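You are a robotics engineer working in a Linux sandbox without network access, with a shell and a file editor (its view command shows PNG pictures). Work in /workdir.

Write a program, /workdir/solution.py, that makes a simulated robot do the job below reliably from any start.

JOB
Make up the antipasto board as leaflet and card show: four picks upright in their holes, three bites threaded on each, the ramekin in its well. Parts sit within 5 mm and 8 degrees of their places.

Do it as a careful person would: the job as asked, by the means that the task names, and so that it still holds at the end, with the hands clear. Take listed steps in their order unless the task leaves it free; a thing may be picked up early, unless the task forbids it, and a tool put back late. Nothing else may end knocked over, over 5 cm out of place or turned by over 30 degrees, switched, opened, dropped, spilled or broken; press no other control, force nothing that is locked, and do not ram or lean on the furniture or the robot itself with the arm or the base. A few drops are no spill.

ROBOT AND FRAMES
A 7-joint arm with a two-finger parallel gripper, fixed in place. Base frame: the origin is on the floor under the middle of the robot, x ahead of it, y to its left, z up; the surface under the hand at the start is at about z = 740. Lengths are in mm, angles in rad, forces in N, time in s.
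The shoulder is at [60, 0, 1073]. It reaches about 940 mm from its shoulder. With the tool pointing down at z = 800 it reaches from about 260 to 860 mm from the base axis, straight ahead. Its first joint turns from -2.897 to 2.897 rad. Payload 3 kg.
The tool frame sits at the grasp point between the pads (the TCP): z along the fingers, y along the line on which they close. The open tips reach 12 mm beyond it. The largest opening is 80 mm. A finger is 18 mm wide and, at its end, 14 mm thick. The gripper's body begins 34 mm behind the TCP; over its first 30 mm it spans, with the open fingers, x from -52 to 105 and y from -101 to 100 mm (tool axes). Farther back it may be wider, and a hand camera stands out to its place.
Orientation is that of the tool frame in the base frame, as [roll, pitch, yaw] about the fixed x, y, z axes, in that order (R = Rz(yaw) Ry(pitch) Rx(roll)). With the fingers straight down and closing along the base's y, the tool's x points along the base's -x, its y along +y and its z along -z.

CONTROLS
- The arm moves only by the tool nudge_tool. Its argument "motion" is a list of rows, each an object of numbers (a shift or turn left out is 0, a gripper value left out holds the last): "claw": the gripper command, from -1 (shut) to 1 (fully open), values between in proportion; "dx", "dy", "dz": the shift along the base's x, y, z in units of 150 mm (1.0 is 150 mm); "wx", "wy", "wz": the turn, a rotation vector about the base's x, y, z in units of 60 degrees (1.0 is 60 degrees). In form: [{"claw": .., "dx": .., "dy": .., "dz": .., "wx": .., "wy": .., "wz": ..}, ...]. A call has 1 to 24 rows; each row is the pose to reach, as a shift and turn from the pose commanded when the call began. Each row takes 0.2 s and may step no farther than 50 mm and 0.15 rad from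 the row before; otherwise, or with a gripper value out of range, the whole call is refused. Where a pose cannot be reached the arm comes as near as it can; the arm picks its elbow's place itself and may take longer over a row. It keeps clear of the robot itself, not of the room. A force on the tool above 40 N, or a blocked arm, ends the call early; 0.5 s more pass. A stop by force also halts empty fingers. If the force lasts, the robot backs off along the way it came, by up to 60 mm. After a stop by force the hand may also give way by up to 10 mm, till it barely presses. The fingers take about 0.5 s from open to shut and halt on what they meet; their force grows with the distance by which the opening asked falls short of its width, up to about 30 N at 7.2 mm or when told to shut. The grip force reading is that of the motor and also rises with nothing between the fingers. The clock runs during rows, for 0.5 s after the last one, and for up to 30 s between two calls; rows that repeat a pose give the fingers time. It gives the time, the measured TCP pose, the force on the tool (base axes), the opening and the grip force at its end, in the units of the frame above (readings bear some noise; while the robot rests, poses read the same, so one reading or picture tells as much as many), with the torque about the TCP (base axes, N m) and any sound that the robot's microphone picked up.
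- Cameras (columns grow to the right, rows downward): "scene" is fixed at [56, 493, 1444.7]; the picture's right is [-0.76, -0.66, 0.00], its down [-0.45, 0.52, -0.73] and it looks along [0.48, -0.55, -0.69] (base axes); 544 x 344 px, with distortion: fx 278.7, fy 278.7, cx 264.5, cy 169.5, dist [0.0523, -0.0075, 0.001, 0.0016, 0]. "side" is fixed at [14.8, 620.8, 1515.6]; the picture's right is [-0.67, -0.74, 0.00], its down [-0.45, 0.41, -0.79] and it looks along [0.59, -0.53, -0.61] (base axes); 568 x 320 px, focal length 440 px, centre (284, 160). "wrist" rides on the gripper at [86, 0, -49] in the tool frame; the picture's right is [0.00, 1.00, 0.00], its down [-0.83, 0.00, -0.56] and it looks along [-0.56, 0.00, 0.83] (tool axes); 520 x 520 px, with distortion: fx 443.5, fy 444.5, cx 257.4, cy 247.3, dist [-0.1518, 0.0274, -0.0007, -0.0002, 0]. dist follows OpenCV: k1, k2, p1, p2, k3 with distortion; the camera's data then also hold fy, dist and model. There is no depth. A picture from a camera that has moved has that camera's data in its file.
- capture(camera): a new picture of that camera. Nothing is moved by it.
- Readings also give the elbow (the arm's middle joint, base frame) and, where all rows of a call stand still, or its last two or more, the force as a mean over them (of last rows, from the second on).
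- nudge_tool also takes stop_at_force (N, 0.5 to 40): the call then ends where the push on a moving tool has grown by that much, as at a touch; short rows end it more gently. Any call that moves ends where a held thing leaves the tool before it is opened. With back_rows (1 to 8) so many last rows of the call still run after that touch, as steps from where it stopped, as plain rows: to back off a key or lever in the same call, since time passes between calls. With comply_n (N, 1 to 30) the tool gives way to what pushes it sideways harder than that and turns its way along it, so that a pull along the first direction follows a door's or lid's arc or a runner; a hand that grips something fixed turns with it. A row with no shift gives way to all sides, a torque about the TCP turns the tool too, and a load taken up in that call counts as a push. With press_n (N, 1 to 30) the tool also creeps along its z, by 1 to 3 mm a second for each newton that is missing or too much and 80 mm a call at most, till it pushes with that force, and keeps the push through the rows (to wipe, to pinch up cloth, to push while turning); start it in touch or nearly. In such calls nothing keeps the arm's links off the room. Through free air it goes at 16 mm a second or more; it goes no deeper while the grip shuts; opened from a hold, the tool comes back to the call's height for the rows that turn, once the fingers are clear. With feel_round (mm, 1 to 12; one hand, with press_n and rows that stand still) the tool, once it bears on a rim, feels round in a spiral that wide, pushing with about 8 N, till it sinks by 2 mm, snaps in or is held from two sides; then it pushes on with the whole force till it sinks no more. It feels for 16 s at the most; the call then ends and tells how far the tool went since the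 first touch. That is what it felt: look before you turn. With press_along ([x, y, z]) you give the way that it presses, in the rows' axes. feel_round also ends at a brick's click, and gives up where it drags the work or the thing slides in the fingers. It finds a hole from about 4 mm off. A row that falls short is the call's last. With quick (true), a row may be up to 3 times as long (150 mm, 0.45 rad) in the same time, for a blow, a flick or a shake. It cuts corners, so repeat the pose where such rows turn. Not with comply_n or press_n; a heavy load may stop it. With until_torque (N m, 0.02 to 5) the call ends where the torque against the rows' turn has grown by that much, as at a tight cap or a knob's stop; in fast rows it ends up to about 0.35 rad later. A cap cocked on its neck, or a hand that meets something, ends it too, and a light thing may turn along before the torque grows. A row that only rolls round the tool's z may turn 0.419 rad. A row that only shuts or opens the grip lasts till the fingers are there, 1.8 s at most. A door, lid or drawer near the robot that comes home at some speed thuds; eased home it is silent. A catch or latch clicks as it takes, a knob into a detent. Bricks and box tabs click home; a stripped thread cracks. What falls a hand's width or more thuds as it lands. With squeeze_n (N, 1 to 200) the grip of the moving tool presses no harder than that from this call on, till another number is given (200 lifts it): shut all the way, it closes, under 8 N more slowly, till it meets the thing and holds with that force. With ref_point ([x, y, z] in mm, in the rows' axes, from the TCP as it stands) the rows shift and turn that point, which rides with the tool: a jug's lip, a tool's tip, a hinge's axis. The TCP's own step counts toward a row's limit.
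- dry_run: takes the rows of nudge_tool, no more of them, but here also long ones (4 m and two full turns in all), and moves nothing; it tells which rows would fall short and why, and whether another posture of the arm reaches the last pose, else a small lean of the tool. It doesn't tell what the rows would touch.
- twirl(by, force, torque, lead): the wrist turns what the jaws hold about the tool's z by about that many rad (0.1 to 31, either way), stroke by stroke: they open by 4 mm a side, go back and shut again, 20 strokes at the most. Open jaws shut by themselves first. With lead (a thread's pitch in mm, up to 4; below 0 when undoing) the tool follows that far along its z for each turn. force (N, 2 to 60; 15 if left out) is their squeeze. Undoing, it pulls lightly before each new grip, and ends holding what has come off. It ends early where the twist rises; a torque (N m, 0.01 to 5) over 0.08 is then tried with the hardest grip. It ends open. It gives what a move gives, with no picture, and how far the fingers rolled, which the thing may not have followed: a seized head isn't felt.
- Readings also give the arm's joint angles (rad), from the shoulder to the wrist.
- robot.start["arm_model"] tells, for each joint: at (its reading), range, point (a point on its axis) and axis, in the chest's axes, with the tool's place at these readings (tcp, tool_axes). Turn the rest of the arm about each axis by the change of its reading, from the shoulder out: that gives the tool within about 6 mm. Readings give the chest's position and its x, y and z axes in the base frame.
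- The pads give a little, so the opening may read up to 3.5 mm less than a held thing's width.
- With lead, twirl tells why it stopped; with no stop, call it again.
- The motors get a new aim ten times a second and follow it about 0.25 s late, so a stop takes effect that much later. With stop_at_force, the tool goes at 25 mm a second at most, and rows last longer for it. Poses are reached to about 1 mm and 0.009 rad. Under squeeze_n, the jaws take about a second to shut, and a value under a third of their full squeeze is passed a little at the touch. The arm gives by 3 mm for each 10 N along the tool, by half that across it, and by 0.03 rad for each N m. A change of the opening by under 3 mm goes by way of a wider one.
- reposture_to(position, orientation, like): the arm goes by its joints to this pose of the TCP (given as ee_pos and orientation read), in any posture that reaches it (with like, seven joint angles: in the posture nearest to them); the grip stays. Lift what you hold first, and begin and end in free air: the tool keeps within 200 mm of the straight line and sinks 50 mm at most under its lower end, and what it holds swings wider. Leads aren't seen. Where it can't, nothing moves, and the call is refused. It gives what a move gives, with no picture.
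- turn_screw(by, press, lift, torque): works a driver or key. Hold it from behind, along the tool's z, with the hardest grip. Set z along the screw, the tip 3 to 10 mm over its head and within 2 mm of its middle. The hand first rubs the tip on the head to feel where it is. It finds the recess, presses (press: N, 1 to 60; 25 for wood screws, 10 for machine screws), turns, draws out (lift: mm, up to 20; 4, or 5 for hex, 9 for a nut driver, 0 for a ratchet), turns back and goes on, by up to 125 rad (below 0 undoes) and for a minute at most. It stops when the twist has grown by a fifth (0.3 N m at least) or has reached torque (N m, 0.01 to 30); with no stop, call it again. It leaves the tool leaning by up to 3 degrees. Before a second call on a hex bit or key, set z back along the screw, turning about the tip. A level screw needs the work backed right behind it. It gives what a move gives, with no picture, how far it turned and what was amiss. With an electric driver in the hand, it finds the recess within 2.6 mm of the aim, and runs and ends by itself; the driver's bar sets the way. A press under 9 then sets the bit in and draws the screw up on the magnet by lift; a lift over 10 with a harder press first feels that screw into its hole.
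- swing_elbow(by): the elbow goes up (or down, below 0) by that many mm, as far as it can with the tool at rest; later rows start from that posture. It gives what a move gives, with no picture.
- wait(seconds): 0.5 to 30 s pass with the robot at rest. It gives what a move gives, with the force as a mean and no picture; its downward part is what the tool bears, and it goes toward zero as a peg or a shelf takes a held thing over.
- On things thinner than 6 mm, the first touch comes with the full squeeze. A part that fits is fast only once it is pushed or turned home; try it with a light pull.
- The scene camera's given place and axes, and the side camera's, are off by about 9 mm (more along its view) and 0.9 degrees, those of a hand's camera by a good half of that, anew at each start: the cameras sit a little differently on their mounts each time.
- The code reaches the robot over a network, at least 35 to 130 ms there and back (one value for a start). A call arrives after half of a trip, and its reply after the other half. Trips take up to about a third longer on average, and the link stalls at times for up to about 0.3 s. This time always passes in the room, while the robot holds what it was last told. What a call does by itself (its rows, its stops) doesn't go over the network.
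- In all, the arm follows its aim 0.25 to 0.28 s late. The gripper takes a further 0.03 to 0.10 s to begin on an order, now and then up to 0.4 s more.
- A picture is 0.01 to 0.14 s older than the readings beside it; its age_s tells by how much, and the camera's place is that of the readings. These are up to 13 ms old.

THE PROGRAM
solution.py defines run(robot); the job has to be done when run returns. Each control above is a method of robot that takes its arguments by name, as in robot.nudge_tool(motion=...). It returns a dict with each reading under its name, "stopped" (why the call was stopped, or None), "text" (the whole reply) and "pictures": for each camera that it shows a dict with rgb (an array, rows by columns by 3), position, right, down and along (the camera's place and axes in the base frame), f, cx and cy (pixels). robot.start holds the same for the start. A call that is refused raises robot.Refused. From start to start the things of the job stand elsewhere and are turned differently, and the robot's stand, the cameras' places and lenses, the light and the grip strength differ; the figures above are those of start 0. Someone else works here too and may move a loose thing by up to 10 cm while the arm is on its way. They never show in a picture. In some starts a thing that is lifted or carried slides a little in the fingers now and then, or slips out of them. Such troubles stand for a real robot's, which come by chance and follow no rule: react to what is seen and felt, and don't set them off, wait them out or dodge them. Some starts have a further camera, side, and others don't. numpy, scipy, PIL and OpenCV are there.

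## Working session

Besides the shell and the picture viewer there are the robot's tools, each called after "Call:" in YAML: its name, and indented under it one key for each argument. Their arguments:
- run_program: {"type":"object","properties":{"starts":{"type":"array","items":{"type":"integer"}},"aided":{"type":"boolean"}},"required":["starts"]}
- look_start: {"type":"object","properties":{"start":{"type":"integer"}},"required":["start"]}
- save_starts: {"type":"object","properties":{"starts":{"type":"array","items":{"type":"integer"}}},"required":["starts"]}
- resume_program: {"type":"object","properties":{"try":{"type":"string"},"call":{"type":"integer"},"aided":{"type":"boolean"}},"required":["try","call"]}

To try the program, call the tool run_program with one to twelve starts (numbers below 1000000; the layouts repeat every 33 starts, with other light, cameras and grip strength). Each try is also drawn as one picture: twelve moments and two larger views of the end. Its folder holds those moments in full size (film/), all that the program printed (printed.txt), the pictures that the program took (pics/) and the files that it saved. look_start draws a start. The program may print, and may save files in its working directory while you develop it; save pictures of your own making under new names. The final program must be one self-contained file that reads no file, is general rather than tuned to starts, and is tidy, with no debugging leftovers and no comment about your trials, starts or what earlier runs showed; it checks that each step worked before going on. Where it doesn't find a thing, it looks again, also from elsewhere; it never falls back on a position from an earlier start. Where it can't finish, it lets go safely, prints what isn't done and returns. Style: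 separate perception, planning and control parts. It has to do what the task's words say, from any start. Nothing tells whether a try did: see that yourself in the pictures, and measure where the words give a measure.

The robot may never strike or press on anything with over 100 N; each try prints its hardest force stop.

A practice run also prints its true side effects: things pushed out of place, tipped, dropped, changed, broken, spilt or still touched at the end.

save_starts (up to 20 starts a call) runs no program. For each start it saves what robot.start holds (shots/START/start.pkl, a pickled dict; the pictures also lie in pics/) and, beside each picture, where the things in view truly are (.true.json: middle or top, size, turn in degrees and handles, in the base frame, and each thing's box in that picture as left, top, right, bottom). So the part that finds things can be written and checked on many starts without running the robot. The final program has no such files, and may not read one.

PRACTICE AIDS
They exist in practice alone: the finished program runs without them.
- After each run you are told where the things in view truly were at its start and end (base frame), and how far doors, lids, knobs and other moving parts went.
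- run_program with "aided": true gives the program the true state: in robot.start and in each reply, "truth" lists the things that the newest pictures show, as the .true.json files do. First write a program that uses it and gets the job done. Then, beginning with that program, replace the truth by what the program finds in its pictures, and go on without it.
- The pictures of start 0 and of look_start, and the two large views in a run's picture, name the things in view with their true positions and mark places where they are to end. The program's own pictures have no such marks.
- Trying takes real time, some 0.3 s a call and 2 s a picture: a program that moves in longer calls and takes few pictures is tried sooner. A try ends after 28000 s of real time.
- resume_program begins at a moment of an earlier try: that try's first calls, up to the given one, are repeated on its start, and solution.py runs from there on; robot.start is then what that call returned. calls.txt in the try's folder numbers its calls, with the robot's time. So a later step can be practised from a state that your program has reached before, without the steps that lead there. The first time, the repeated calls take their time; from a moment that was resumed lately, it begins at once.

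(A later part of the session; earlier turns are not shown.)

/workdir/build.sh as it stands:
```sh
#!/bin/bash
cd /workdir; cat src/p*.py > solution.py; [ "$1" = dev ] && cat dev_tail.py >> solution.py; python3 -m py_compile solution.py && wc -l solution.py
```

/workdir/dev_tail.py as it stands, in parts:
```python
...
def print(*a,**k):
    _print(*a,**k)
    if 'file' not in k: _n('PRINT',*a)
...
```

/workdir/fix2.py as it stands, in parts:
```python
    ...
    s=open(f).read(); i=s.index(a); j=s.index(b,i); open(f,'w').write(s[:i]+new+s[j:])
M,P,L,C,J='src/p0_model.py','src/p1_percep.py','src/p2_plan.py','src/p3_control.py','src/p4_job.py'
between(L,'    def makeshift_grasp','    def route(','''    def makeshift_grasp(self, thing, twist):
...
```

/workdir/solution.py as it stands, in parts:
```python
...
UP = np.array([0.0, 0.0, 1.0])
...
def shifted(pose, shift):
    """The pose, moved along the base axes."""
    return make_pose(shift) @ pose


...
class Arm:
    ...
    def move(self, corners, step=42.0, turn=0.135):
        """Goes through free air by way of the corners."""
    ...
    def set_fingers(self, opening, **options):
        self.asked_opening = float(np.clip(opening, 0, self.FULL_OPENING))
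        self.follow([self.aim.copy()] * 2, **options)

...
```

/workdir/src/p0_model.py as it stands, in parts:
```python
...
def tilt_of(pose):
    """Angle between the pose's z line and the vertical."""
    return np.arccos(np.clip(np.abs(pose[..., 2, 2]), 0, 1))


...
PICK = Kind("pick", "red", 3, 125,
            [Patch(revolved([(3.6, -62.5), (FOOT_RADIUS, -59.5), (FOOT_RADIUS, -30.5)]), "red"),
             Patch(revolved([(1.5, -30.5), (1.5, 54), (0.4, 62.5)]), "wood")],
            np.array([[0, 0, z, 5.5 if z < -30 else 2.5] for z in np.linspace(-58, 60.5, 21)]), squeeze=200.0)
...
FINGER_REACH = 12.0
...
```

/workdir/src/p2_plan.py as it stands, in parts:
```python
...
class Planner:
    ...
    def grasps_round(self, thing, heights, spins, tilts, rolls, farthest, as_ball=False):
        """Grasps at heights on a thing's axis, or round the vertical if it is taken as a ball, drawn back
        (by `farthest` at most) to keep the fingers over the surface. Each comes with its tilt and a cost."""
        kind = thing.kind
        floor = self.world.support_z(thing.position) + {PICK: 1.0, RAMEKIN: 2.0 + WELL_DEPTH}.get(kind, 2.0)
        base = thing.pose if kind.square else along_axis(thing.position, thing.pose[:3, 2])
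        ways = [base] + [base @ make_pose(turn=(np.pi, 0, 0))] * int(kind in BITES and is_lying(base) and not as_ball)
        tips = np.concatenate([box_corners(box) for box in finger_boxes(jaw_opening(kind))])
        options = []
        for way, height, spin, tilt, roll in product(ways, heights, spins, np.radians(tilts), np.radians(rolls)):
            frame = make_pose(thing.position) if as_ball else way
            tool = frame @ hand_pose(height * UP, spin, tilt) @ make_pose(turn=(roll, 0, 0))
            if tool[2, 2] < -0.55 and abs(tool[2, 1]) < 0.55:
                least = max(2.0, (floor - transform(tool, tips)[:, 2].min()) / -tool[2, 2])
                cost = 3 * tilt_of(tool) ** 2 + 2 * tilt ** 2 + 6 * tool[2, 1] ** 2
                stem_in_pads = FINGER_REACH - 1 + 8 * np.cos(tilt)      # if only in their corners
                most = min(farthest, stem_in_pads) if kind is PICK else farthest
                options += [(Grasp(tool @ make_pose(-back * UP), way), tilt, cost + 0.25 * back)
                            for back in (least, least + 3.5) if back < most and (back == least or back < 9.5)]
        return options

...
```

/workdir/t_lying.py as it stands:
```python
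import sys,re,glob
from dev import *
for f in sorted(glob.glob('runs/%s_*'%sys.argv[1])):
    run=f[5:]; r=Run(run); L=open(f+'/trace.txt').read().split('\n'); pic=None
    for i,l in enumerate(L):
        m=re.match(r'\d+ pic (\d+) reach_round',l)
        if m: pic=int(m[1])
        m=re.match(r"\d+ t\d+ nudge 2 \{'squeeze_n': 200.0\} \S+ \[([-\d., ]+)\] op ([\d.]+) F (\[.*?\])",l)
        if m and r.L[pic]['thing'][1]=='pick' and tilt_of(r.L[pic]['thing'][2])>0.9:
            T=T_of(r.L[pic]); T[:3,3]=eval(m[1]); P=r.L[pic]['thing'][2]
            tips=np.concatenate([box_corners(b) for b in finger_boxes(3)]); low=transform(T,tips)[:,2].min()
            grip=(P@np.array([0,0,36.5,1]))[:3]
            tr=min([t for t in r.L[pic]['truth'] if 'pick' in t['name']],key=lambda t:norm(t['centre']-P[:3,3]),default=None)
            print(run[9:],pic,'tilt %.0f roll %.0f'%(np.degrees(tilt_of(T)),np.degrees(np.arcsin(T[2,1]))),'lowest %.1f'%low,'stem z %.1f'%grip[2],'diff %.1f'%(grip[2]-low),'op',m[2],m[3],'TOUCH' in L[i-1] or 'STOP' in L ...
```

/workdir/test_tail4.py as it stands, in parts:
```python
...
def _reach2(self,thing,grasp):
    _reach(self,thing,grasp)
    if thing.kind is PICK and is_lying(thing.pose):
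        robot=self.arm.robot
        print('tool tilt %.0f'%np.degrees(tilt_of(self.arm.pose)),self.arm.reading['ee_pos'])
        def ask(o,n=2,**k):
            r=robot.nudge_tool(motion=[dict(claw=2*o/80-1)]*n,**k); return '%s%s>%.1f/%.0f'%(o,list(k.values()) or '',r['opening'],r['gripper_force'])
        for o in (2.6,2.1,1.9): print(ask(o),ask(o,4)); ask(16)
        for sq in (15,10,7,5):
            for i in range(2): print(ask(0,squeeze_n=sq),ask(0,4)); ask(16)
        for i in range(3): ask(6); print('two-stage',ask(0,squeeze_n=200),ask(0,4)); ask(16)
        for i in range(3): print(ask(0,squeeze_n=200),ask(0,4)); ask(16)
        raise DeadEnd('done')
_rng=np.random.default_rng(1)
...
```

Call:
run_program:
  starts: [96,97,92,90,86,84]
  aided: true

```text
start 96: the program ran to its end; ended at 330 s after 167 calls; force stops 0; side effects: none; picture: runs/031_start96/film.png
truly, at the start (base frame, mm): antipasto board middle [467.0, 277.0, 756.0], turned 141.0 degrees; cocktail pick middle [617.0, 604.0, 812.0], turned -91.0 degrees; cocktail pick middle [616.0, 564.0, 812.0], turned -91.0 degrees; cocktail pick middle [615.0, 524.0, 812.0], turned -91.0 degrees; cocktail pick middle [614.0, 484.0, 812.0], turned -91.0 degrees; olive ramekin middle [735.0, 418.0, 757.0], turned 19.0 degrees; mozzarella ball middle [746.0, -253.0, 752.0], turned 89.0 degrees; cherry tomato middle [731.0, 128.0, 752.0], turned -107.0 degrees; green olive middle [627.0, -137.0, 762.0], turned 118.0 degrees; salami chunk middle [625.0, -291.0, 748.0], turned -21.0 degrees; cheese cube middle [760.0, -32.0, 750.0], turned 46.0 degrees; green olive middle [581.0, -138.0, 762.0], turned 102.0 degrees; mozzarella ball middle [478.0, -150.0, 752.0], turned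 176.0 degrees; cherry tomato middle [757.0, 60.0, 752.0], turned 115.0 degrees; green olive middle [508.0, 43.0, 750.0], turned -89.0 degrees; salami chunk middle [708.0, -66.0, 758.0], turned 46.0 degrees
truly, at the end (base frame, mm): antipasto board middle [467.0, 277.0, 756.0], turned 141.0 degrees; cocktail pick middle [519.0, 234.0, 816.0], turned 73.0 degrees; cocktail pick middle [474.0, 271.0, 816.0], turned -92.0 degrees; cocktail pick middle [564.0, 198.0, 816.0], turned 156.0 degrees; cocktail pick middle [429.0, 307.0, 816.0], turned -158.0 degrees; olive ramekin middle [735.0, 418.0, 757.0], turned 19.0 degrees; mozzarella ball middle [746.0, -253.0, 752.0], turned 89.0 degrees; cherry tomato middle [731.0, 128.0, 752.0], turned -107.0 degrees; green olive middle [627.0, -137.0, 762.0], turned 118.0 degrees; salami chunk middle [625.0, -291.0, 748.0], turned -21.0 degrees; cheese cube middle [760.0, -32.0, 750.0], turned 46.0 degrees; green olive middle [581.0, -138.0, 762.0], turned 102.0 degrees; mozzarella ball middle [478.0, -150.0, 752.0], turned 176.0 degrees; cherry tomato middle [757.0, 60.0, 752.0], turned 115.0 degrees; green olive middle [508.0, 43.0, 750.0], turned -89.0 degrees; salami chunk middle [708.0, -66.0, 758.0], turned 46.0 degrees
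pick 1: TEST drop at 0.58 [602.2, 316.5, 957.5]
pick 2: TEST drop at 0.23 [614.3, 525.0, 907.8]
pick 3: TEST drop at 0.72 [508.3, 315.2, 984.1]
pick 4: TEST drop at 0.35 [552.4, 318.6, 921.3]
Not done: mozzarella on pick 1, salami on pick 2, mozzarella on pick 3, salami on pick 4, tomato on pick 1, cheese on pick 2, tomato on pick 3, cheese on pick 4, olive on pick 1, olive on pick 2, olive on pick 3, olive on pick 4, ramekin in its well

start 97: the program ran to its end; ended at 776 s after 468 calls; force stops 0; side effects: sk pick is still touched; picture: runs/031_start97/film.png
truly, at the start (base frame, mm): antipasto board middle [480.0, 203.0, 756.0], turned 5.0 degrees; cocktail pick middle [608.0, 539.0, 812.0], turned -98.0 degrees; cocktail pick middle [603.0, 499.0, 812.0], turned -98.0 degrees; cocktail pick middle [597.0, 460.0, 812.0], turned -98.0 degrees; cocktail pick middle [592.0, 420.0, 812.0], turned -98.0 degrees; olive ramekin middle [480.0, 440.0, 757.0], turned -19.0 degrees; mozzarella ball middle [683.0, -237.0, 762.0], turned 136.0 degrees; cherry tomato middle [509.0, 12.0, 752.0], turned 99.0 degrees; green olive middle [766.0, -190.0, 752.0], turned -153.0 degrees; salami chunk middle [722.0, 20.0, 748.0], turned 122.0 degrees; cheese cube middle [633.0, 61.0, 750.0], turned 111.0 degrees; green olive middle [543.0, -346.0, 752.0], turned -82.0 degrees; mozzarella ball middle [441.0, -14.0, 752.0], turned 4.0 degrees; cherry tomato middle [452.0, -129.0, 752.0], turned -77.0 degrees; green olive middle [662.0, 7.0, 752.0], turned -24.0 degrees; salami chunk middle [710.0, -376.0, 748.0], turned 144.0 degrees
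truly, at the end (base frame, mm): antipasto board middle [480.0, 203.0, 756.0], turned 5.0 degrees; cocktail pick middle [454.0, -235.0, 1067.0], turned 48.0 degrees; cocktail pick middle [413.0, 197.0, 816.0], turned 11.0 degrees; cocktail pick middle [355.0, 193.0, 816.0], turned -33.0 degrees; cocktail pick middle [471.0, 201.0, 816.0], turned -138.0 degrees; olive ramekin middle [480.0, 440.0, 757.0], turned -19.0 degrees; mozzarella ball middle [683.0, -237.0, 762.0], turned 136.0 degrees; cherry tomato middle [509.0, 12.0, 752.0], turned 99.0 degrees; green olive middle [766.0, -190.0, 752.0], turned -153.0 degrees; salami chunk middle [722.0, 20.0, 748.0], turned 122.0 degrees; cheese cube middle [633.0, 61.0, 750.0], turned 111.0 degrees; green olive middle [543.0, -346.0, 752.0], turned -82.0 degrees; mozzarella ball middle [441.0, -14.0, 752.0], turned 4.0 degrees; cherry tomato middle [452.0, -129.0, 752.0], turned -77.0 degrees; green olive middle [662.0, 7.0, 752.0], turned -24.0 degrees; salami chunk middle [710.0, -376.0, 748.0], turned 144.0 degrees
pick 1: TEST drop at 0.54 [478.8, 299.7, 950.8]
pick 2: TEST drop at 0.80 [446.2, 233.6, 1004.4]
pick 3: TEST drop at 0.49 [563.7, 368.0, 947.4]
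pick 4: TEST drop at 0.58 [549.9, 271.6, 955.2]
pick 4: the fingers shut to 0.0 mm, which is not a pick
pick 4: the pick is not where it was
next part: cannot find it on the table
next part: cannot find it on the table
next part: cannot find it on the table
next part: cannot find it on the table
next part: cannot find it on the table
next part: cannot find it on the table
next part: cannot find it on the table
next part: cannot find it on the table
next part: cannot find it on the table
Giving up: too many setbacks in one step
Not done: pick 4, mozzarella on pick 1, salami on pick 2, mozzarella on pick 3, salami on pick 4, tomato on pick 1, cheese on pick 2, tomato on pick 3, cheese on pick 4, olive on pick 1, olive on pick 2, olive on pick 3, olive on pick 4, ramekin in its well

start 92: the program ran to its end; ended at 345 s after 192 calls; force stops 0; side effects: none; picture: runs/031_start92/film.png
truly, at the start (base frame, mm): antipasto board middle [552.0, 166.0, 756.0], turned 175.0 degrees; cocktail pick middle [502.0, 461.0, 812.0], turned -100.0 degrees; cocktail pick middle [495.0, 421.0, 812.0], turned -100.0 degrees; cocktail pick middle [488.0, 382.0, 812.0], turned -100.0 degrees; cocktail pick middle [482.0, 343.0, 812.0], turned -100.0 degrees; olive ramekin middle [682.0, 411.0, 757.0], turned 88.0 degrees; mozzarella ball middle [421.0, -58.0, 752.0], turned 158.0 degrees; cherry tomato middle [761.0, -197.0, 752.0], turned -59.0 degrees; green olive middle [659.0, -20.0, 752.0], turned -47.0 degrees; salami chunk middle [561.0, 52.0, 748.0], turned 10.0 degrees; cheese cube middle [366.0, -85.0, 750.0], turned 18.0 degrees; green olive middle [595.0, 3.0, 752.0], turned 129.0 degrees; mozzarella ball middle [774.0, -271.0, 752.0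], turned -129.0 degrees; cherry tomato middle [707.0, -384.0, 752.0], turned -119.0 degrees; green olive middle [667.0, 24.0, 752.0], turned -84.0 degrees; salami chunk middle [514.0, -269.0, 753.0], turned 47.0 degrees
truly, at the end (base frame, mm): antipasto board middle [552.0, 166.0, 756.0], turned 175.0 degrees; cocktail pick middle [560.0, 165.0, 816.0], turned -177.0 degrees; cocktail pick middle [619.0, 161.0, 816.0], turned 153.0 degrees; cocktail pick middle [676.0, 155.0, 816.0], turned 145.0 degrees; cocktail pick middle [503.0, 170.0, 816.0], turned -174.0 degrees; olive ramekin middle [682.0, 411.0, 757.0], turned 88.0 degrees; mozzarella ball middle [421.0, -58.0, 752.0], turned 158.0 degrees; cherry tomato middle [761.0, -197.0, 752.0], turned -59.0 degrees; green olive middle [659.0, -20.0, 752.0], turned -47.0 degrees; salami chunk middle [561.0, 52.0, 748.0], turned 10.0 degrees; cheese cube middle [366.0, -85.0, 750.0], turned 18.0 degrees; green olive middle [595.0, 3.0, 752.0], turned 129.0 degrees; mozzarella ball middle [774.0, -271.0, 752.0], turned -129.0 degrees; cherry tomato middle [707.0, -384.0, 752.0], turned -119.0 degrees; green olive middle [667.0, 24.0, 752.0], turned -84.0 degrees; salami chunk middle [514.0, -269.0, 753.0], turned 47.0 degrees
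pick 1: TEST drop at 0.67 [620.1, 225.6, 971.1]
pick 2: it did not end in its place
pick 3: TEST drop at 0.54 [595.9, 199.7, 937.1]
pick 3: the pick does not lie as it was measured
pick 4: TEST drop at 0.18 [595.0, 198.0, 974.3]
pick 4: the pick does not lie as it was measured
Not done: mozzarella on pick 1, salami on pick 2, mozzarella on pick 3, salami on pick 4, tomato on pick 1, cheese on pick 2, tomato on pick 3, cheese on pick 4, olive on pick 1, olive on pick 2, olive on pick 3, olive on pick 4, ramekin in its well

start 90: the program ran to its end; ended at 452 s after 207 calls; force stops 0; side effects: none; picture: runs/031_start90/film.png
truly, at the start (base frame, mm): antipasto board middle [513.0, 173.0, 756.0], turned 12.0 degrees; cocktail pick middle [502.0, 456.0, 812.0], turned -63.0 degrees; cocktail pick middle [520.0, 420.0, 812.0], turned -63.0 degrees; cocktail pick middle [539.0, 384.0, 812.0], turned -63.0 degrees; cocktail pick middle [557.0, 349.0, 812.0], turned -63.0 degrees; olive ramekin middle [661.0, 380.0, 757.0], turned -139.0 degrees; mozzarella ball middle [743.0, -27.0, 752.0], turned 92.0 degrees; cherry tomato middle [684.0, -32.0, 752.0], turned -150.0 degrees; green olive middle [751.0, -391.0, 752.0], turned 154.0 degrees; salami chunk middle [778.0, -237.0, 748.0], turned 38.0 degrees; cheese cube middle [688.0, -104.0, 760.0], turned -93.0 degrees; green olive middle [533.0, -180.0, 762.0], turned 155.0 degrees; mozzarella ball middle [632.0, -35.0, 752.0], turned -25.0 degrees; cherry tomato middle [501.0, -376.0, 752.0], turned 175.0 degrees; green olive middle [494.0, -90.0, 752.0], turned 45.0 degrees; salami chunk middle [663.0, -431.0, 748.0], turned -2.0 degrees
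truly, at the end (base frame, mm): antipasto board middle [513.0, 173.0, 756.0], turned 12.0 degrees; cocktail pick middle [448.0, 159.0, 816.0], turned -115.0 degrees; cocktail pick middle [505.0, 172.0, 816.0], turned -121.0 degrees; cocktail pick middle [391.0, 147.0, 816.0], turned 136.0 degrees; cocktail pick middle [561.0, 183.0, 816.0], turned 155.0 degrees; olive ramekin middle [661.0, 380.0, 757.0], turned -139.0 degrees; mozzarella ball middle [743.0, -27.0, 752.0], turned 92.0 degrees; cherry tomato middle [684.0, -32.0, 752.0], turned -150.0 degrees; green olive middle [751.0, -391.0, 752.0], turned 154.0 degrees; salami chunk middle [778.0, -237.0, 748.0], turned 38.0 degrees; cheese cube middle [688.0, -104.0, 760.0], turned -93.0 degrees; green olive middle [533.0, -180.0, 762.0], turned 155.0 degrees; mozzarella ball middle [632.0, -35.0, 752.0], turned -25.0 degrees; cherry tomato middle [501.0, -376.0, 752.0], turned 175.0 degrees; green olive middle [494.0, -90.0, 752.0], turned 45.0 degrees; cheese cube middle [714.0, -177.0, 760.0], turned -98.0 degrees
pick 1: TEST drop at 0.73 [438.6, 202.1, 1005.0]
pick 2: TEST drop at 0.15 [520.0, 410.3, 901.8]
pick 3: TEST drop at 0.47 [541.7, 265.2, 944.2]
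pick 4: TEST drop at 0.12 [382.0, 387.2, 807.6]
pick 4: the pick is not where it was
Not done: mozzarella on pick 1, salami on pick 2, mozzarella on pick 3, salami on pick 4, tomato on pick 1, cheese on pick 2, tomato on pick 3, cheese on pick 4, olive on pick 1, olive on pick 2, olive on pick 3, olive on pick 4, ramekin in its well

start 86: the program ran to its end; ended at 327 s after 170 calls; force stops 0; side effects: none; picture: runs/031_start86/film.png
truly, at the start (base frame, mm): antipasto board middle [319.0, 434.0, 756.0], turned -165.0 degrees; cocktail pick middle [207.0, 787.0, 812.0], turned -18.0 degrees; cocktail pick middle [245.0, 774.0, 812.0], turned -18.0 degrees; cocktail pick middle [283.0, 762.0, 812.0], turned -18.0 degrees; cocktail pick middle [321.0, 750.0, 812.0], turned -18.0 degrees; olive ramekin middle [420.0, 678.0, 757.0], turned -43.0 degrees; mozzarella ball middle [496.0, 568.0, 752.0], turned 123.0 degrees; cherry tomato middle [756.0, 310.0, 762.0], turned -2.0 degrees; green olive middle [542.0, 323.0, 762.0], turned 128.0 degrees; salami chunk middle [433.0, 250.0, 748.0], turned -77.0 degrees; cheese cube middle [702.0, 402.0, 755.0], turned 169.0 degrees; green olive middle [532.0, 193.0, 752.0], turned -74.0 degrees; mozzarella ball middle [764.0, 178.0, 752.0], turned 79.0 degrees; cherry tomato middle [595.0, 202.0, 752.0], turned 28.0 degrees; green olive middle [646.0, 293.0, 762.0], turned -36.0 degrees; salami chunk middle [653.0, 81.0, 748.0], turned -52.0 degrees
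truly, at the end (base frame, mm): antipasto board middle [319.0, 434.0, 756.0], turned -165.0 degrees; cocktail pick middle [440.0, 466.0, 816.0], turned 35.0 degrees; cocktail pick middle [328.0, 436.0, 816.0], turned -7.0 degrees; cocktail pick middle [384.0, 451.0, 816.0], turned -145.0 degrees; cocktail pick middle [272.0, 422.0, 816.0], turned -51.0 degrees; olive ramekin middle [420.0, 678.0, 757.0], turned -43.0 degrees; mozzarella ball middle [496.0, 568.0, 752.0], turned 123.0 degrees; cherry tomato middle [756.0, 310.0, 762.0], turned -2.0 degrees; green olive middle [542.0, 323.0, 762.0], turned 128.0 degrees; salami chunk middle [433.0, 250.0, 748.0], turned -77.0 degrees; cheese cube middle [702.0, 402.0, 755.0], turned 169.0 degrees; green olive middle [532.0, 193.0, 752.0], turned -74.0 degrees; mozzarella ball middle [764.0, 178.0, 752.0], turned 79.0 degrees; cherry tomato middle [595.0, 202.0, 752.0], turned 28.0 degrees; green olive middle [646.0, 293.0, 762.0], turned -36.0 degrees; salami chunk middle [653.0, 81.0, 748.0], turned -52.0 degrees
pick 1: TEST drop at 0.52 [400.0, 608.5, 949.8]
pick 2: TEST drop at 0.70 [357.8, 566.1, 1004.0]
pick 3: TEST drop at 0.35 [398.2, 607.6, 1001.2]
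pick 4: TEST drop at 0.57 [327.4, 507.5, 950.2]
Not done: mozzarella on pick 1, salami on pick 2, mozzarella on pick 3, salami on pick 4, tomato on pick 1, cheese on pick 2, tomato on pick 3, cheese on pick 4, olive on pick 1, olive on pick 2, olive on pick 3, olive on pick 4, ramekin in its well

start 84: the program ran to its end; ended at 313 s after 171 calls; force stops 0; side effects: none; picture: runs/031_start84/film.png
truly, at the start (base frame, mm): antipasto board middle [515.0, 232.0, 756.0], turned 8.0 degrees; cocktail pick middle [553.0, 470.0, 812.0], turned -66.0 degrees; cocktail pick middle [570.0, 433.0, 812.0], turned -66.0 degrees; cocktail pick middle [586.0, 397.0, 812.0], turned -66.0 degrees; cocktail pick middle [602.0, 360.0, 812.0], turned -66.0 degrees; olive ramekin middle [704.0, 419.0, 757.0], turned 135.0 degrees; mozzarella ball middle [704.0, -333.0, 752.0], turned -126.0 degrees; cherry tomato middle [420.0, -52.0, 752.0], turned 90.0 degrees; green olive middle [755.0, -271.0, 752.0], turned -145.0 degrees; salami chunk middle [645.0, 29.0, 748.0], turned 79.0 degrees; cheese cube middle [586.0, -105.0, 760.0], turned -4.0 degrees; green olive middle [670.0, -115.0, 762.0], turned 69.0 degrees; mozzarella ball middle [393.0, -228.0, 752.0], turned -148.0 degrees; cherry tomato middle [548.0, 18.0, 752.0], turned -139.0 degrees; green olive middle [696.0, 93.0, 752.0], turned -59.0 degrees; salami chunk middle [717.0, 166.0, 748.0], turned 178.0 degrees
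truly, at the end (base frame, mm): antipasto board middle [515.0, 232.0, 756.0], turned 8.0 degrees; cocktail pick middle [563.0, 238.0, 816.0], turned 72.0 degrees; cocktail pick middle [449.0, 223.0, 816.0], turned -137.0 degrees; cocktail pick middle [506.0, 231.0, 816.0], turned -112.0 degrees; cocktail pick middle [391.0, 216.0, 816.0], turned -106.0 degrees; olive ramekin middle [704.0, 419.0, 757.0], turned 135.0 degrees; mozzarella ball middle [704.0, -333.0, 752.0], turned -126.0 degrees; cherry tomato middle [420.0, -52.0, 752.0], turned 90.0 degrees; green olive middle [755.0, -271.0, 752.0], turned -145.0 degrees; salami chunk middle [645.0, 29.0, 748.0], turned 79.0 degrees; cheese cube middle [586.0, -105.0, 760.0], turned -4.0 degrees; green olive middle [670.0, -115.0, 762.0], turned 69.0 degrees; mozzarella ball middle [393.0, -228.0, 752.0], turned -148.0 degrees; cherry tomato middle [548.0, 18.0, 752.0], turned -139.0 degrees; green olive middle [696.0, 93.0, 752.0], turned -59.0 degrees; salami chunk middle [717.0, 166.0, 748.0], turned 178.0 degrees
pick 1: TEST drop at 0.59 [474.4, 269.7, 962.4]
pick 2: TEST drop at 0.08 [585.0, 395.1, 897.2]
pick 3: TEST drop at 0.63 [535.4, 310.7, 965.9]
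pick 4: TEST drop at 0.56 [552.4, 269.1, 955.7]
Not done: mozzarella on pick 1, salami on pick 2, mozzarella on pick 3, salami on pick 4, tomato on pick 1, cheese on pick 2, tomato on pick 3, cheese on pick 4, olive on pick 1, olive on pick 2, olive on pick 3, olive on pick 4, ramekin in its well
```

```bash
cd /workdir && grep -B8 -A1 "fingers shut to 0.0" runs/031_start97/trace.txt | sed -E 's/ q \[[^]]*\]//; s/nudge //' | cut -c1-160; python3 - <<'E'
s=open('test_tail4.py').read()
a=s.index("        def ask(");b=s.index("        raise DeadEnd")
s=s[:a]+'''        arm=self.arm; home=arm.aim.copy(); side=home[:3,1]
        for mode in ('gentle','direct'):
            out=[]
            for i in range(45):
                arm.asked_opening=16
                arm.move([shifted(home,side*_rng.uniform(-1.5,1.5)+UP*_rng.uniform(0,1.5))])
                if mode=='gentle': arm.set_fingers(2.0); t=arm.reading['time_s']; first=arm.opening
                else: t=arm.reading['time_s']; first=0
                arm.set_fingers(0,squeeze_n=16.0)
                out.append('%.1f'%arm.opening if i>2 else '%.1f>%.1f/%.0fN/%.1fs'%(first,arm.opening,arm.reading['gripper_force'],arm.reading['time_s']-t))
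                if arm.opening<0.7: break
                arm.set_fingers(16)
            print(mode,' '.join(out))
            if arm.opening<0.7: break
'''+s[b:]
open('test_tail4.py','w').write(s)
E
cat src/p*.py test_tail4.py dev_tail.py > solution.py
```

```text
154 t317 24  go<reach_round<pick_up<_run_picks [525.5, 377.9, 854.6] op 16.3 F [-0.2, -0.3, 0.3]  
155 t322 22  go<reach_round<pick_up<_run_picks [490.7, 367.7, 810.9] op 16.3 F [-0.6, 0.4, -0.6]  
156 t325 12  go<reach_round<pick_up<_run_picks [485.5, 366.1, 802.9] op 16.3 F [-0.6, 0.0, 0.0]  
157 pic 49 reach_round<pick_up<_run_picks 
    fit reach_round d [-0.1  0.   0. ] [506.2 336.2 745.7] tilt 90 share 0.80/144
158 t326 2  reach_round<pick_up<_run_picks [485.6, 366.6, 790.0] op 16.3 F [0.0, -0.3, -0.8]  
159 t329 12 {'stop_at_force': 4.0} reach_round<pick_up<_run_picks [485.7, 365.8, 753.1] op 16.3 F [0.4, 0.0, 0.5]  
160 t331 2 {'squeeze_n': 16.0} pick_up<_run_picks [485.7, 365.8, 753.2] op 0.0 F [-0.3, -0.1, -0.7]  
PRINT pick 4: the fingers shut to 0.0 mm, which is not a pick
161 t332 2  free_hand<_run_picks [485.7, 365.8, 753.2] op 13.2 F [0.0, 0.8, 0.1]  
```

Call:
run_program:
  starts: [96,97,92]
  aided: true

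```text
start 96: the program ran to its end; ended at 232 s after 116 calls; force stops 1, the hardest at 40 N; side effects: none; picture: runs/032_start96/film.png
truly, at the start (base frame, mm): antipasto board middle [467.0, 277.0, 756.0], turned 141.0 degrees; cocktail pick middle [617.0, 604.0, 812.0], turned -91.0 degrees; cocktail pick middle [616.0, 564.0, 812.0], turned -91.0 degrees; cocktail pick middle [615.0, 524.0, 812.0], turned -91.0 degrees; cocktail pick middle [614.0, 484.0, 812.0], turned -91.0 degrees; olive ramekin middle [735.0, 418.0, 757.0], turned 19.0 degrees; mozzarella ball middle [746.0, -253.0, 752.0], turned 89.0 degrees; cherry tomato middle [731.0, 128.0, 752.0], turned -107.0 degrees; green olive middle [627.0, -137.0, 762.0], turned 118.0 degrees; salami chunk middle [625.0, -291.0, 748.0], turned -21.0 degrees; cheese cube middle [760.0, -32.0, 750.0], turned 46.0 degrees; green olive middle [581.0, -138.0, 762.0], turned 102.0 degrees; mozzarella ball middle [478.0, -150.0, 752.0], turned 176.0 degrees; cherry tomato middle [757.0, 60.0, 752.0], turned 115.0 degrees; green olive middle [508.0, 43.0, 750.0], turned -89.0 degrees; salami chunk middle [708.0, -66.0, 758.0], turned 46.0 degrees
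truly, at the end (base frame, mm): antipasto board middle [460.0, 370.0, 756.0], turned 138.0 degrees; cocktail pick middle [617.0, 604.0, 812.0], turned -91.0 degrees; cocktail pick middle [616.0, 564.0, 812.0], turned -91.0 degrees; cocktail pick middle [615.0, 524.0, 812.0], turned -91.0 degrees; cocktail pick middle [472.0, 508.0, 745.0], turned -139.0 degrees; olive ramekin middle [735.0, 418.0, 757.0], turned 19.0 degrees; mozzarella ball middle [746.0, -253.0, 752.0], turned 89.0 degrees; cherry tomato middle [731.0, 128.0, 752.0], turned -107.0 degrees; green olive middle [627.0, -137.0, 762.0], turned 118.0 degrees; salami chunk middle [625.0, -291.0, 748.0], turned -21.0 degrees; cheese cube middle [760.0, -32.0, 750.0], turned 46.0 degrees; green olive middle [581.0, -138.0, 762.0], turned 102.0 degrees; mozzarella ball middle [478.0, -150.0, 752.0], turned 176.0 degrees; cherry tomato middle [757.0, 60.0, 752.0], turned 115.0 degrees; green olive middle [508.0, 43.0, 750.0], turned -89.0 degrees; salami chunk middle [708.0, -66.0, 758.0], turned 46.0 degrees
pick 1: TEST drop
pick 1: the pick does not lie as it was measured
tool tilt 10 [491.0, 470.6, 754.9]
gentle 2.3>1.9/17N/1.5s 2.4>1.9/17N/1.5s 3.4>1.9/17N/1.5s 1.7 1.8 1.4 2.1 1.9 1.8 0.0
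Giving up: done
Not done: pick 1, pick 2, pick 3, pick 4, mozzarella on pick 1, salami on pick 2, mozzarella on pick 3, salami on pick 4, tomato on pick 1, cheese on pick 2, tomato on pick 3, cheese on pick 4, olive on pick 1, olive on pick 2, olive on pick 3, olive on pick 4, ramekin in its well

start 97: the program ran to its end; ended at 626 s after 376 calls; force stops 0; side effects: none; picture: runs/032_start97/film.png
truly, at the start (base frame, mm): antipasto board middle [480.0, 203.0, 756.0], turned 5.0 degrees; cocktail pick middle [608.0, 539.0, 812.0], turned -98.0 degrees; cocktail pick middle [603.0, 499.0, 812.0], turned -98.0 degrees; cocktail pick middle [597.0, 460.0, 812.0], turned -98.0 degrees; cocktail pick middle [592.0, 420.0, 812.0], turned -98.0 degrees; olive ramekin middle [480.0, 440.0, 757.0], turned -19.0 degrees; mozzarella ball middle [683.0, -237.0, 762.0], turned 136.0 degrees; cherry tomato middle [509.0, 12.0, 752.0], turned 99.0 degrees; green olive middle [766.0, -190.0, 752.0], turned -153.0 degrees; salami chunk middle [722.0, 20.0, 748.0], turned 122.0 degrees; cheese cube middle [633.0, 61.0, 750.0], turned 111.0 degrees; green olive middle [543.0, -346.0, 752.0], turned -82.0 degrees; mozzarella ball middle [441.0, -14.0, 752.0], turned 4.0 degrees; cherry tomato middle [452.0, -129.0, 752.0], turned -77.0 degrees; green olive middle [662.0, 7.0, 752.0], turned -24.0 degrees; salami chunk middle [710.0, -376.0, 748.0], turned 144.0 degrees
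truly, at the end (base frame, mm): antipasto board middle [480.0, 203.0, 756.0], turned 5.0 degrees; cocktail pick middle [282.0, 289.0, 745.0], turned 177.0 degrees; cocktail pick middle [603.0, 499.0, 812.0], turned -98.0 degrees; cocktail pick middle [597.0, 460.0, 812.0], turned -98.0 degrees; cocktail pick middle [393.0, 400.0, 745.0], turned 7.0 degrees; olive ramekin middle [480.0, 440.0, 757.0], turned -19.0 degrees; mozzarella ball middle [683.0, -237.0, 762.0], turned 136.0 degrees; cherry tomato middle [509.0, 12.0, 752.0], turned 99.0 degrees; green olive middle [766.0, -190.0, 752.0], turned -153.0 degrees; salami chunk middle [722.0, 20.0, 748.0], turned 122.0 degrees; cheese cube middle [633.0, 61.0, 750.0], turned 111.0 degrees; green olive middle [543.0, -346.0, 752.0], turned -82.0 degrees; mozzarella ball middle [441.0, -14.0, 752.0], turned 4.0 degrees; cherry tomato middle [452.0, -129.0, 752.0], turned -77.0 degrees; green olive middle [662.0, 7.0, 752.0], turned -24.0 degrees; salami chunk middle [710.0, -376.0, 748.0], turned 144.0 degrees
pick 1: TEST drop
pick 1: found no free route
pick 1: found no free route
pick 1: TEST drop
tool tilt 30 [391.0, 351.4, 755.7]
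gentle 2.5>1.6/18N/1.2s 2.6>1.8/18N/1.3s 2.2>1.7/19N/1.5s 1.8 2.0 1.9 1.8 2.2 1.9 2.0 1.6 2.0 1.7 2.0 2.0 1.8 2.1 2.2 1.8 2.0 1.9 1.6 1.9 1.8 1.9 1.9 1.8 1.4 1.9 1.7 1.9 2.2 1.9 1.9 2.1 1.9 1.8 1.9 1.5 1.6 2.1 2.2 2.0 2.0 1.8
direct 0.0>1.7/18N/2.0s 0.0>1.5/18N/2.0s 0.0>1.7/18N/2.0s 1.9 1.5 1.7 1.9 2.0 2.0 2.0 1.5 1.4 1.7 1.8 1.7 1.5 1.9 1.4 2.0 1.5 1.8 2.0 1.9 1.8 1.4 1.5 1.7 1.4 1.7 1.8 0.1
Giving up: done
Not done: pick 1, pick 2, pick 3, pick 4, mozzarella on pick 1, salami on pick 2, mozzarella on pick 3, salami on pick 4, tomato on pick 1, cheese on pick 2, tomato on pick 3, cheese on pick 4, olive on pick 1, olive on pick 2, olive on pick 3, olive on pick 4, ramekin in its well

start 92: the program ran to its end; ended at 235 s after 145 calls; force stops 0; side effects: none; picture: runs/032_start92/film.png
truly, at the start (base frame, mm): antipasto board middle [552.0, 166.0, 756.0], turned 175.0 degrees; cocktail pick middle [502.0, 461.0, 812.0], turned -100.0 degrees; cocktail pick middle [495.0, 421.0, 812.0], turned -100.0 degrees; cocktail pick middle [488.0, 382.0, 812.0], turned -100.0 degrees; cocktail pick middle [482.0, 343.0, 812.0], turned -100.0 degrees; olive ramekin middle [682.0, 411.0, 757.0], turned 88.0 degrees; mozzarella ball middle [421.0, -58.0, 752.0], turned 158.0 degrees; cherry tomato middle [761.0, -197.0, 752.0], turned -59.0 degrees; green olive middle [659.0, -20.0, 752.0], turned -47.0 degrees; salami chunk middle [561.0, 52.0, 748.0], turned 10.0 degrees; cheese cube middle [366.0, -85.0, 750.0], turned 18.0 degrees; green olive middle [595.0, 3.0, 752.0], turned 129.0 degrees; mozzarella ball middle [774.0, -271.0, 752.0], turned -129.0 degrees; cherry tomato middle [707.0, -384.0, 752.0], turned -119.0 degrees; green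 olive middle [667.0, 24.0, 752.0], turned -84.0 degrees; salami chunk middle [514.0, -269.0, 753.0], turned 47.0 degrees
truly, at the end (base frame, mm): antipasto board middle [552.0, 166.0, 756.0], turned 175.0 degrees; cocktail pick middle [502.0, 461.0, 812.0], turned -100.0 degrees; cocktail pick middle [495.0, 421.0, 812.0], turned -100.0 degrees; cocktail pick middle [488.0, 382.0, 812.0], turned -100.0 degrees; cocktail pick middle [376.0, 371.0, 745.0], turned -157.0 degrees; olive ramekin middle [682.0, 411.0, 757.0], turned 88.0 degrees; mozzarella ball middle [421.0, -58.0, 752.0], turned 158.0 degrees; cherry tomato middle [761.0, -197.0, 752.0], turned -59.0 degrees; green olive middle [659.0, -20.0, 752.0], turned -47.0 degrees; salami chunk middle [561.0, 52.0, 748.0], turned 10.0 degrees; cheese cube middle [366.0, -85.0, 750.0], turned 18.0 degrees; green olive middle [595.0, 3.0, 752.0], turned 129.0 degrees; mozzarella ball middle [774.0, -271.0, 752.0], turned -129.0 degrees; cherry tomato middle [707.0, -384.0, 752.0], turned -119.0 degrees; green olive middle [667.0, 24.0, 752.0], turned -84.0 degrees; salami chunk middle [514.0, -269.0, 753.0], turned 47.0 degrees
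pick 1: TEST drop
tool tilt 10 [457.3, 286.3, 755.0]
gentle 2.6>1.8/18N/1.5s 2.3>2.0/18N/1.5s 2.7>1.6/18N/1.5s 1.9 2.0 1.8 2.0 2.2 2.2 2.0 1.8 2.1 1.9 2.1 2.0 2.2 1.8 2.0 1.6 1.8 0.0
Giving up: done
Not done: pick 1, pick 2, pick 3, pick 4, mozzarella on pick 1, salami on pick 2, mozzarella on pick 3, salami on pick 4, tomato on pick 1, cheese on pick 2, tomato on pick 3, cheese on pick 4, olive on pick 1, olive on pick 2, olive on pick 3, olive on pick 4, ramekin in its well
```

```bash
cd /workdir && python3 t_lying.py 031 2>/dev/null | cut -c1-80; sed -i "s/'squeeze_n': 200.0/'squeeze_n': [0-9.]+/" t_lying.py; python3 t_lying.py 031 | cut -c1-75; python3 t_lying.py 028 | cut -c1-75 | grep "tilt [0-9] "
```

```text
90 45 tilt 10 roll 0 lowest 740.7 stem z 746.3 diff 5.6 op 1.7 [-0.5, -0.3,
90 50 tilt 30 roll -0 lowest 741.5 stem z 745.4 diff 3.9 op 2.1 [-0.4, 0.5,
90 58 tilt 30 roll -0 lowest 741.7 stem z 746.2 diff 4.4 op 1.8 [0.2, -0.5,
97 49 tilt 0 roll 0 lowest 741.2 stem z 745.9 diff 4.7 op 0.0 [-0.3, -0.1, 
91 46 tilt 8 roll -8 lowest 742.6 stem z 745.6 diff 3.0 op 1.5 [-0.7, -0.3,
91 54 tilt 0 roll -0 lowest 740.6 stem z 745.8 diff 5.2 op 1.7 [-0.4, 0.0, 
91 59 tilt 0 roll -0 lowest 740.9 stem z 745.7 diff 4.7 op 1.6 [-0.2, 0.1, 
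91 64 tilt 0 roll -0 lowest 741.1 stem z 745.5 diff 4.4 op 1.6 [-0.4, 0.2, 
91 71 tilt 0 roll 0 lowest 740.3 stem z 745.7 diff 5.4 op 1.7 [-0.7, -0.6, 
91 77 tilt 0 roll 0 lowest 741.7 stem z 746.1 diff 4.3 op 1.5 [0.3, 0.3, 0.
94 48 tilt 0 roll 0 lowest 764.1 stem z 769.8 diff 5.6 op 1.6 [1.2, -0.4, 2
96 39 tilt 0 roll -0 lowest 740.5 stem z 746.3 diff 5.8 op 0.1 [-0.7, -0.3,
96 73 tilt 1 roll -0 lowest 740.4 stem z 746.2 diff 5.8 op 1.7 [-1.0, 0.4, 
96 100 tilt 0 roll 0 lowest 741.0 stem z 745.9 diff 5.0 op 1.4 [-0.5, 0.1, 
96 127 tilt 0 roll -0 lowest 741.2 stem z 745.8 diff 4.6 op 1.5 [1.1, -0.9,
96 154 tilt 0 roll -0 lowest 741.5 stem z 746.1 diff 4.6 op 1.4 [0.0, -0.5,
96 188 tilt 1 roll 0 lowest 743.3 stem z 746.3 diff 3.0 op 0.2 [-1.3, -1.2,
```

```bash
cd /workdir && python3 - <<'E'
def sub(f,a,b):
    s=open(f).read(); assert s.count(a)==1,(f,a,s.count(a)); open(f,'w').write(s.replace(a,b))
sub('src/p2_plan.py','''                cost = 3 * tilt_of(tool) ** 2 + 2 * tilt ** 2 + 6 * tool[2, 1] ** 2
                stem_in_pads = FINGER_REACH - 1 + 8 * np.cos(tilt)      # if only in their corners
                most = min(farthest, stem_in_pads) if kind is PICK else farthest
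''','''                cost, most = 3 * tilt_of(tool) ** 2 + 2 * tilt ** 2 + 6 * tool[2, 1] ** 2, farthest
                if kind is PICK:        # its stem is to pass through the pads, and better aslant than square
                    cost, most = cost + 6 * (abs(tilt) > 1.45), min(most, FINGER_REACH - 1 + 8 * np.cos(tilt))
''')
E
./build.sh dev; awk 'length>120{print FILENAME": "FNR}' src/*.py; sed -n 1,135p src/p0_model.py
```

```text
2029 solution.py
"""Makes up the antipasto board: four picks, three bites on each, then the ramekin.

The file has five parts: the model of the things, perception, planning, control and the job.
Lengths are in mm and angles in rad. A pose is a 4 x 4 matrix in the robot's base frame.
"""
from contextlib import suppress
from dataclasses import dataclass, field
from functools import partial
from itertools import product

import cv2
import numpy as np
from scipy import ndimage
from scipy.spatial.transform import Rotation

# ======================================================================================
# Model: geometry helpers and the shapes of the things
# ======================================================================================

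UP = np.array([0.0, 0.0, 1.0])


def make_pose(position=(0, 0, 0), turn=(0, 0, 0)):
    """Pose from a position and a rotation vector."""
    pose = np.eye(4)
    pose[:3, :3] = Rotation.from_rotvec(np.array(turn, float)).as_matrix()
    pose[:3, 3] = position
    return pose


def yawed(yaw, position=(0, 0, 0)):
    return make_pose(position, (0, 0, yaw))


def shifted(pose, shift):
    """The pose, moved along the base axes."""
    return make_pose(shift) @ pose


def along_axis(position, axis, spin=0.0):
    """Pose whose z is the given axis and whose y is level before the spin."""
    heading = np.arctan2(axis[1], axis[0])
    tilt = np.arctan2(np.hypot(axis[0], axis[1]), axis[2])
    return yawed(heading, position) @ make_pose(turn=(0, tilt, 0)) @ yawed(spin)


def transform(pose, points):
    """Maps n points by one pose or by a stack of poses."""
    return points @ np.swapaxes(pose[..., :3, :3], -1, -2) + pose[..., None, :3, 3]


def inverse(pose):
    return np.linalg.inv(pose)


def norm(vectors):
    return np.linalg.norm(vectors, axis=-1)


def wrap(angle):
    return (angle + np.pi) % (2 * np.pi) - np.pi


def tilt_of(pose):
    """Angle between the pose's z line and the vertical."""
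    return np.arccos(np.clip(np.abs(pose[..., 2, 2]), 0, 1))


def is_lying(pose):
    return tilt_of(pose) > 0.9


def turn_between(first, second):
    """Rotation vector, in base axes, from one pose to another."""
    return Rotation.from_matrix(second[..., :3, :3] @ np.swapaxes(first[..., :3, :3], -1, -2)).as_rotvec()


def revolved(profile, x=0.0):
    """Points on the circles of a list of (radius, height), about an upright axis at x."""
    angles = np.linspace(0, 2 * np.pi, 36, endpoint=False)
    return np.array([(x + r * np.cos(a), r * np.sin(a), z) for r, z in profile for a in angles])


def barrel(radius, pole_radius, height):
    """Points on an ellipsoid whose poles are cut flat."""
    last = np.arccos(pole_radius / radius)
    latitudes = np.linspace(-last, last, 15)
    return revolved(zip(radius * np.cos(latitudes), height / 2 * np.sin(latitudes) / np.sin(last)))


def slab(length, width, bottom, top, corner=0.0):
    """Points round a box with rounded upright edges."""
    angles, x, y = np.linspace(0, np.pi / 2, 7), length / 2 - corner, width / 2 - corner
    return np.array([(sx * (x + corner * np.cos(a)), sy * (y + corner * np.sin(a)), z)
                     for sx, sy, z, a in product((-1, 1), (-1, 1), (bottom, top), angles)])


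@dataclass(eq=False)
class Patch:
    """A convex piece of one colour. A hole shows only from the side that `facing` (z, +-1) names."""
    points: np.ndarray
    colour: str
    facing: int = 0


@dataclass(eq=False)
class Kind:
    """A sort of loose thing, with its middle at the origin and its axis along z."""
    name: str
    colour: str
    width: float
    height: float
    patches: list
    balls: np.ndarray           # spheres (x, y, z, radius) that cover it
    squeeze: float = 15.0
    square: bool = False


def bite(name, colour, width, height, body, bulk, square=False):
    bores = [Patch(revolved([(BORE_RADIUS, side * height / 2)]), "hole", side) for side in (1, -1)]
    return Kind(name, colour, width, height, [Patch(body, colour)] + bores, np.array([[0, 0, 0, bulk]]), square=square)


BORE_RADIUS = 3.7
MOZZARELLA = bite("mozzarella", "white", 28, 25, barrel(14.4, 7.4, 25), 14.5)
TOMATO = bite("tomato", "red", 26, 24, barrel(13.3, 6.3, 24), 13.5)
OLIVE = bite("olive", "green", 20, 25, barrel(10.2, 6.1, 25), 12.0)
SALAMI = bite("salami", "red", 32, 16, barrel(15.8, 14.8, 16), 17.0)
CHEESE = bite("cheese", "yellow", 20, 20, slab(20, 20, -10, 10), 14.5, square=True)
BITES = (MOZZARELLA, TOMATO, OLIVE, SALAMI, CHEESE)

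FOOT_LENGTH, FOOT_RADIUS = 32.0, 5.0
PICK = Kind("pick", "red", 3, 125,
            [Patch(revolved([(3.6, -62.5), (FOOT_RADIUS, -59.5), (FOOT_RADIUS, -30.5)]), "red"),
             Patch(revolved([(1.5, -30.5), (1.5, 54), (0.4, 62.5)]), "wood")],
```

```bash
cd /workdir && ./build.sh && grep -nE "open\(|pickle|truth|import " solution.py; cp solution.py v/final_a.py
```

```text
1957 solution.py
6:from contextlib import suppress
7:from dataclasses import dataclass, field
8:from functools import partial
9:from itertools import product
11:import cv2
12:import numpy as np
13:from scipy import ndimage
14:from scipy.spatial.transform import Rotation
```

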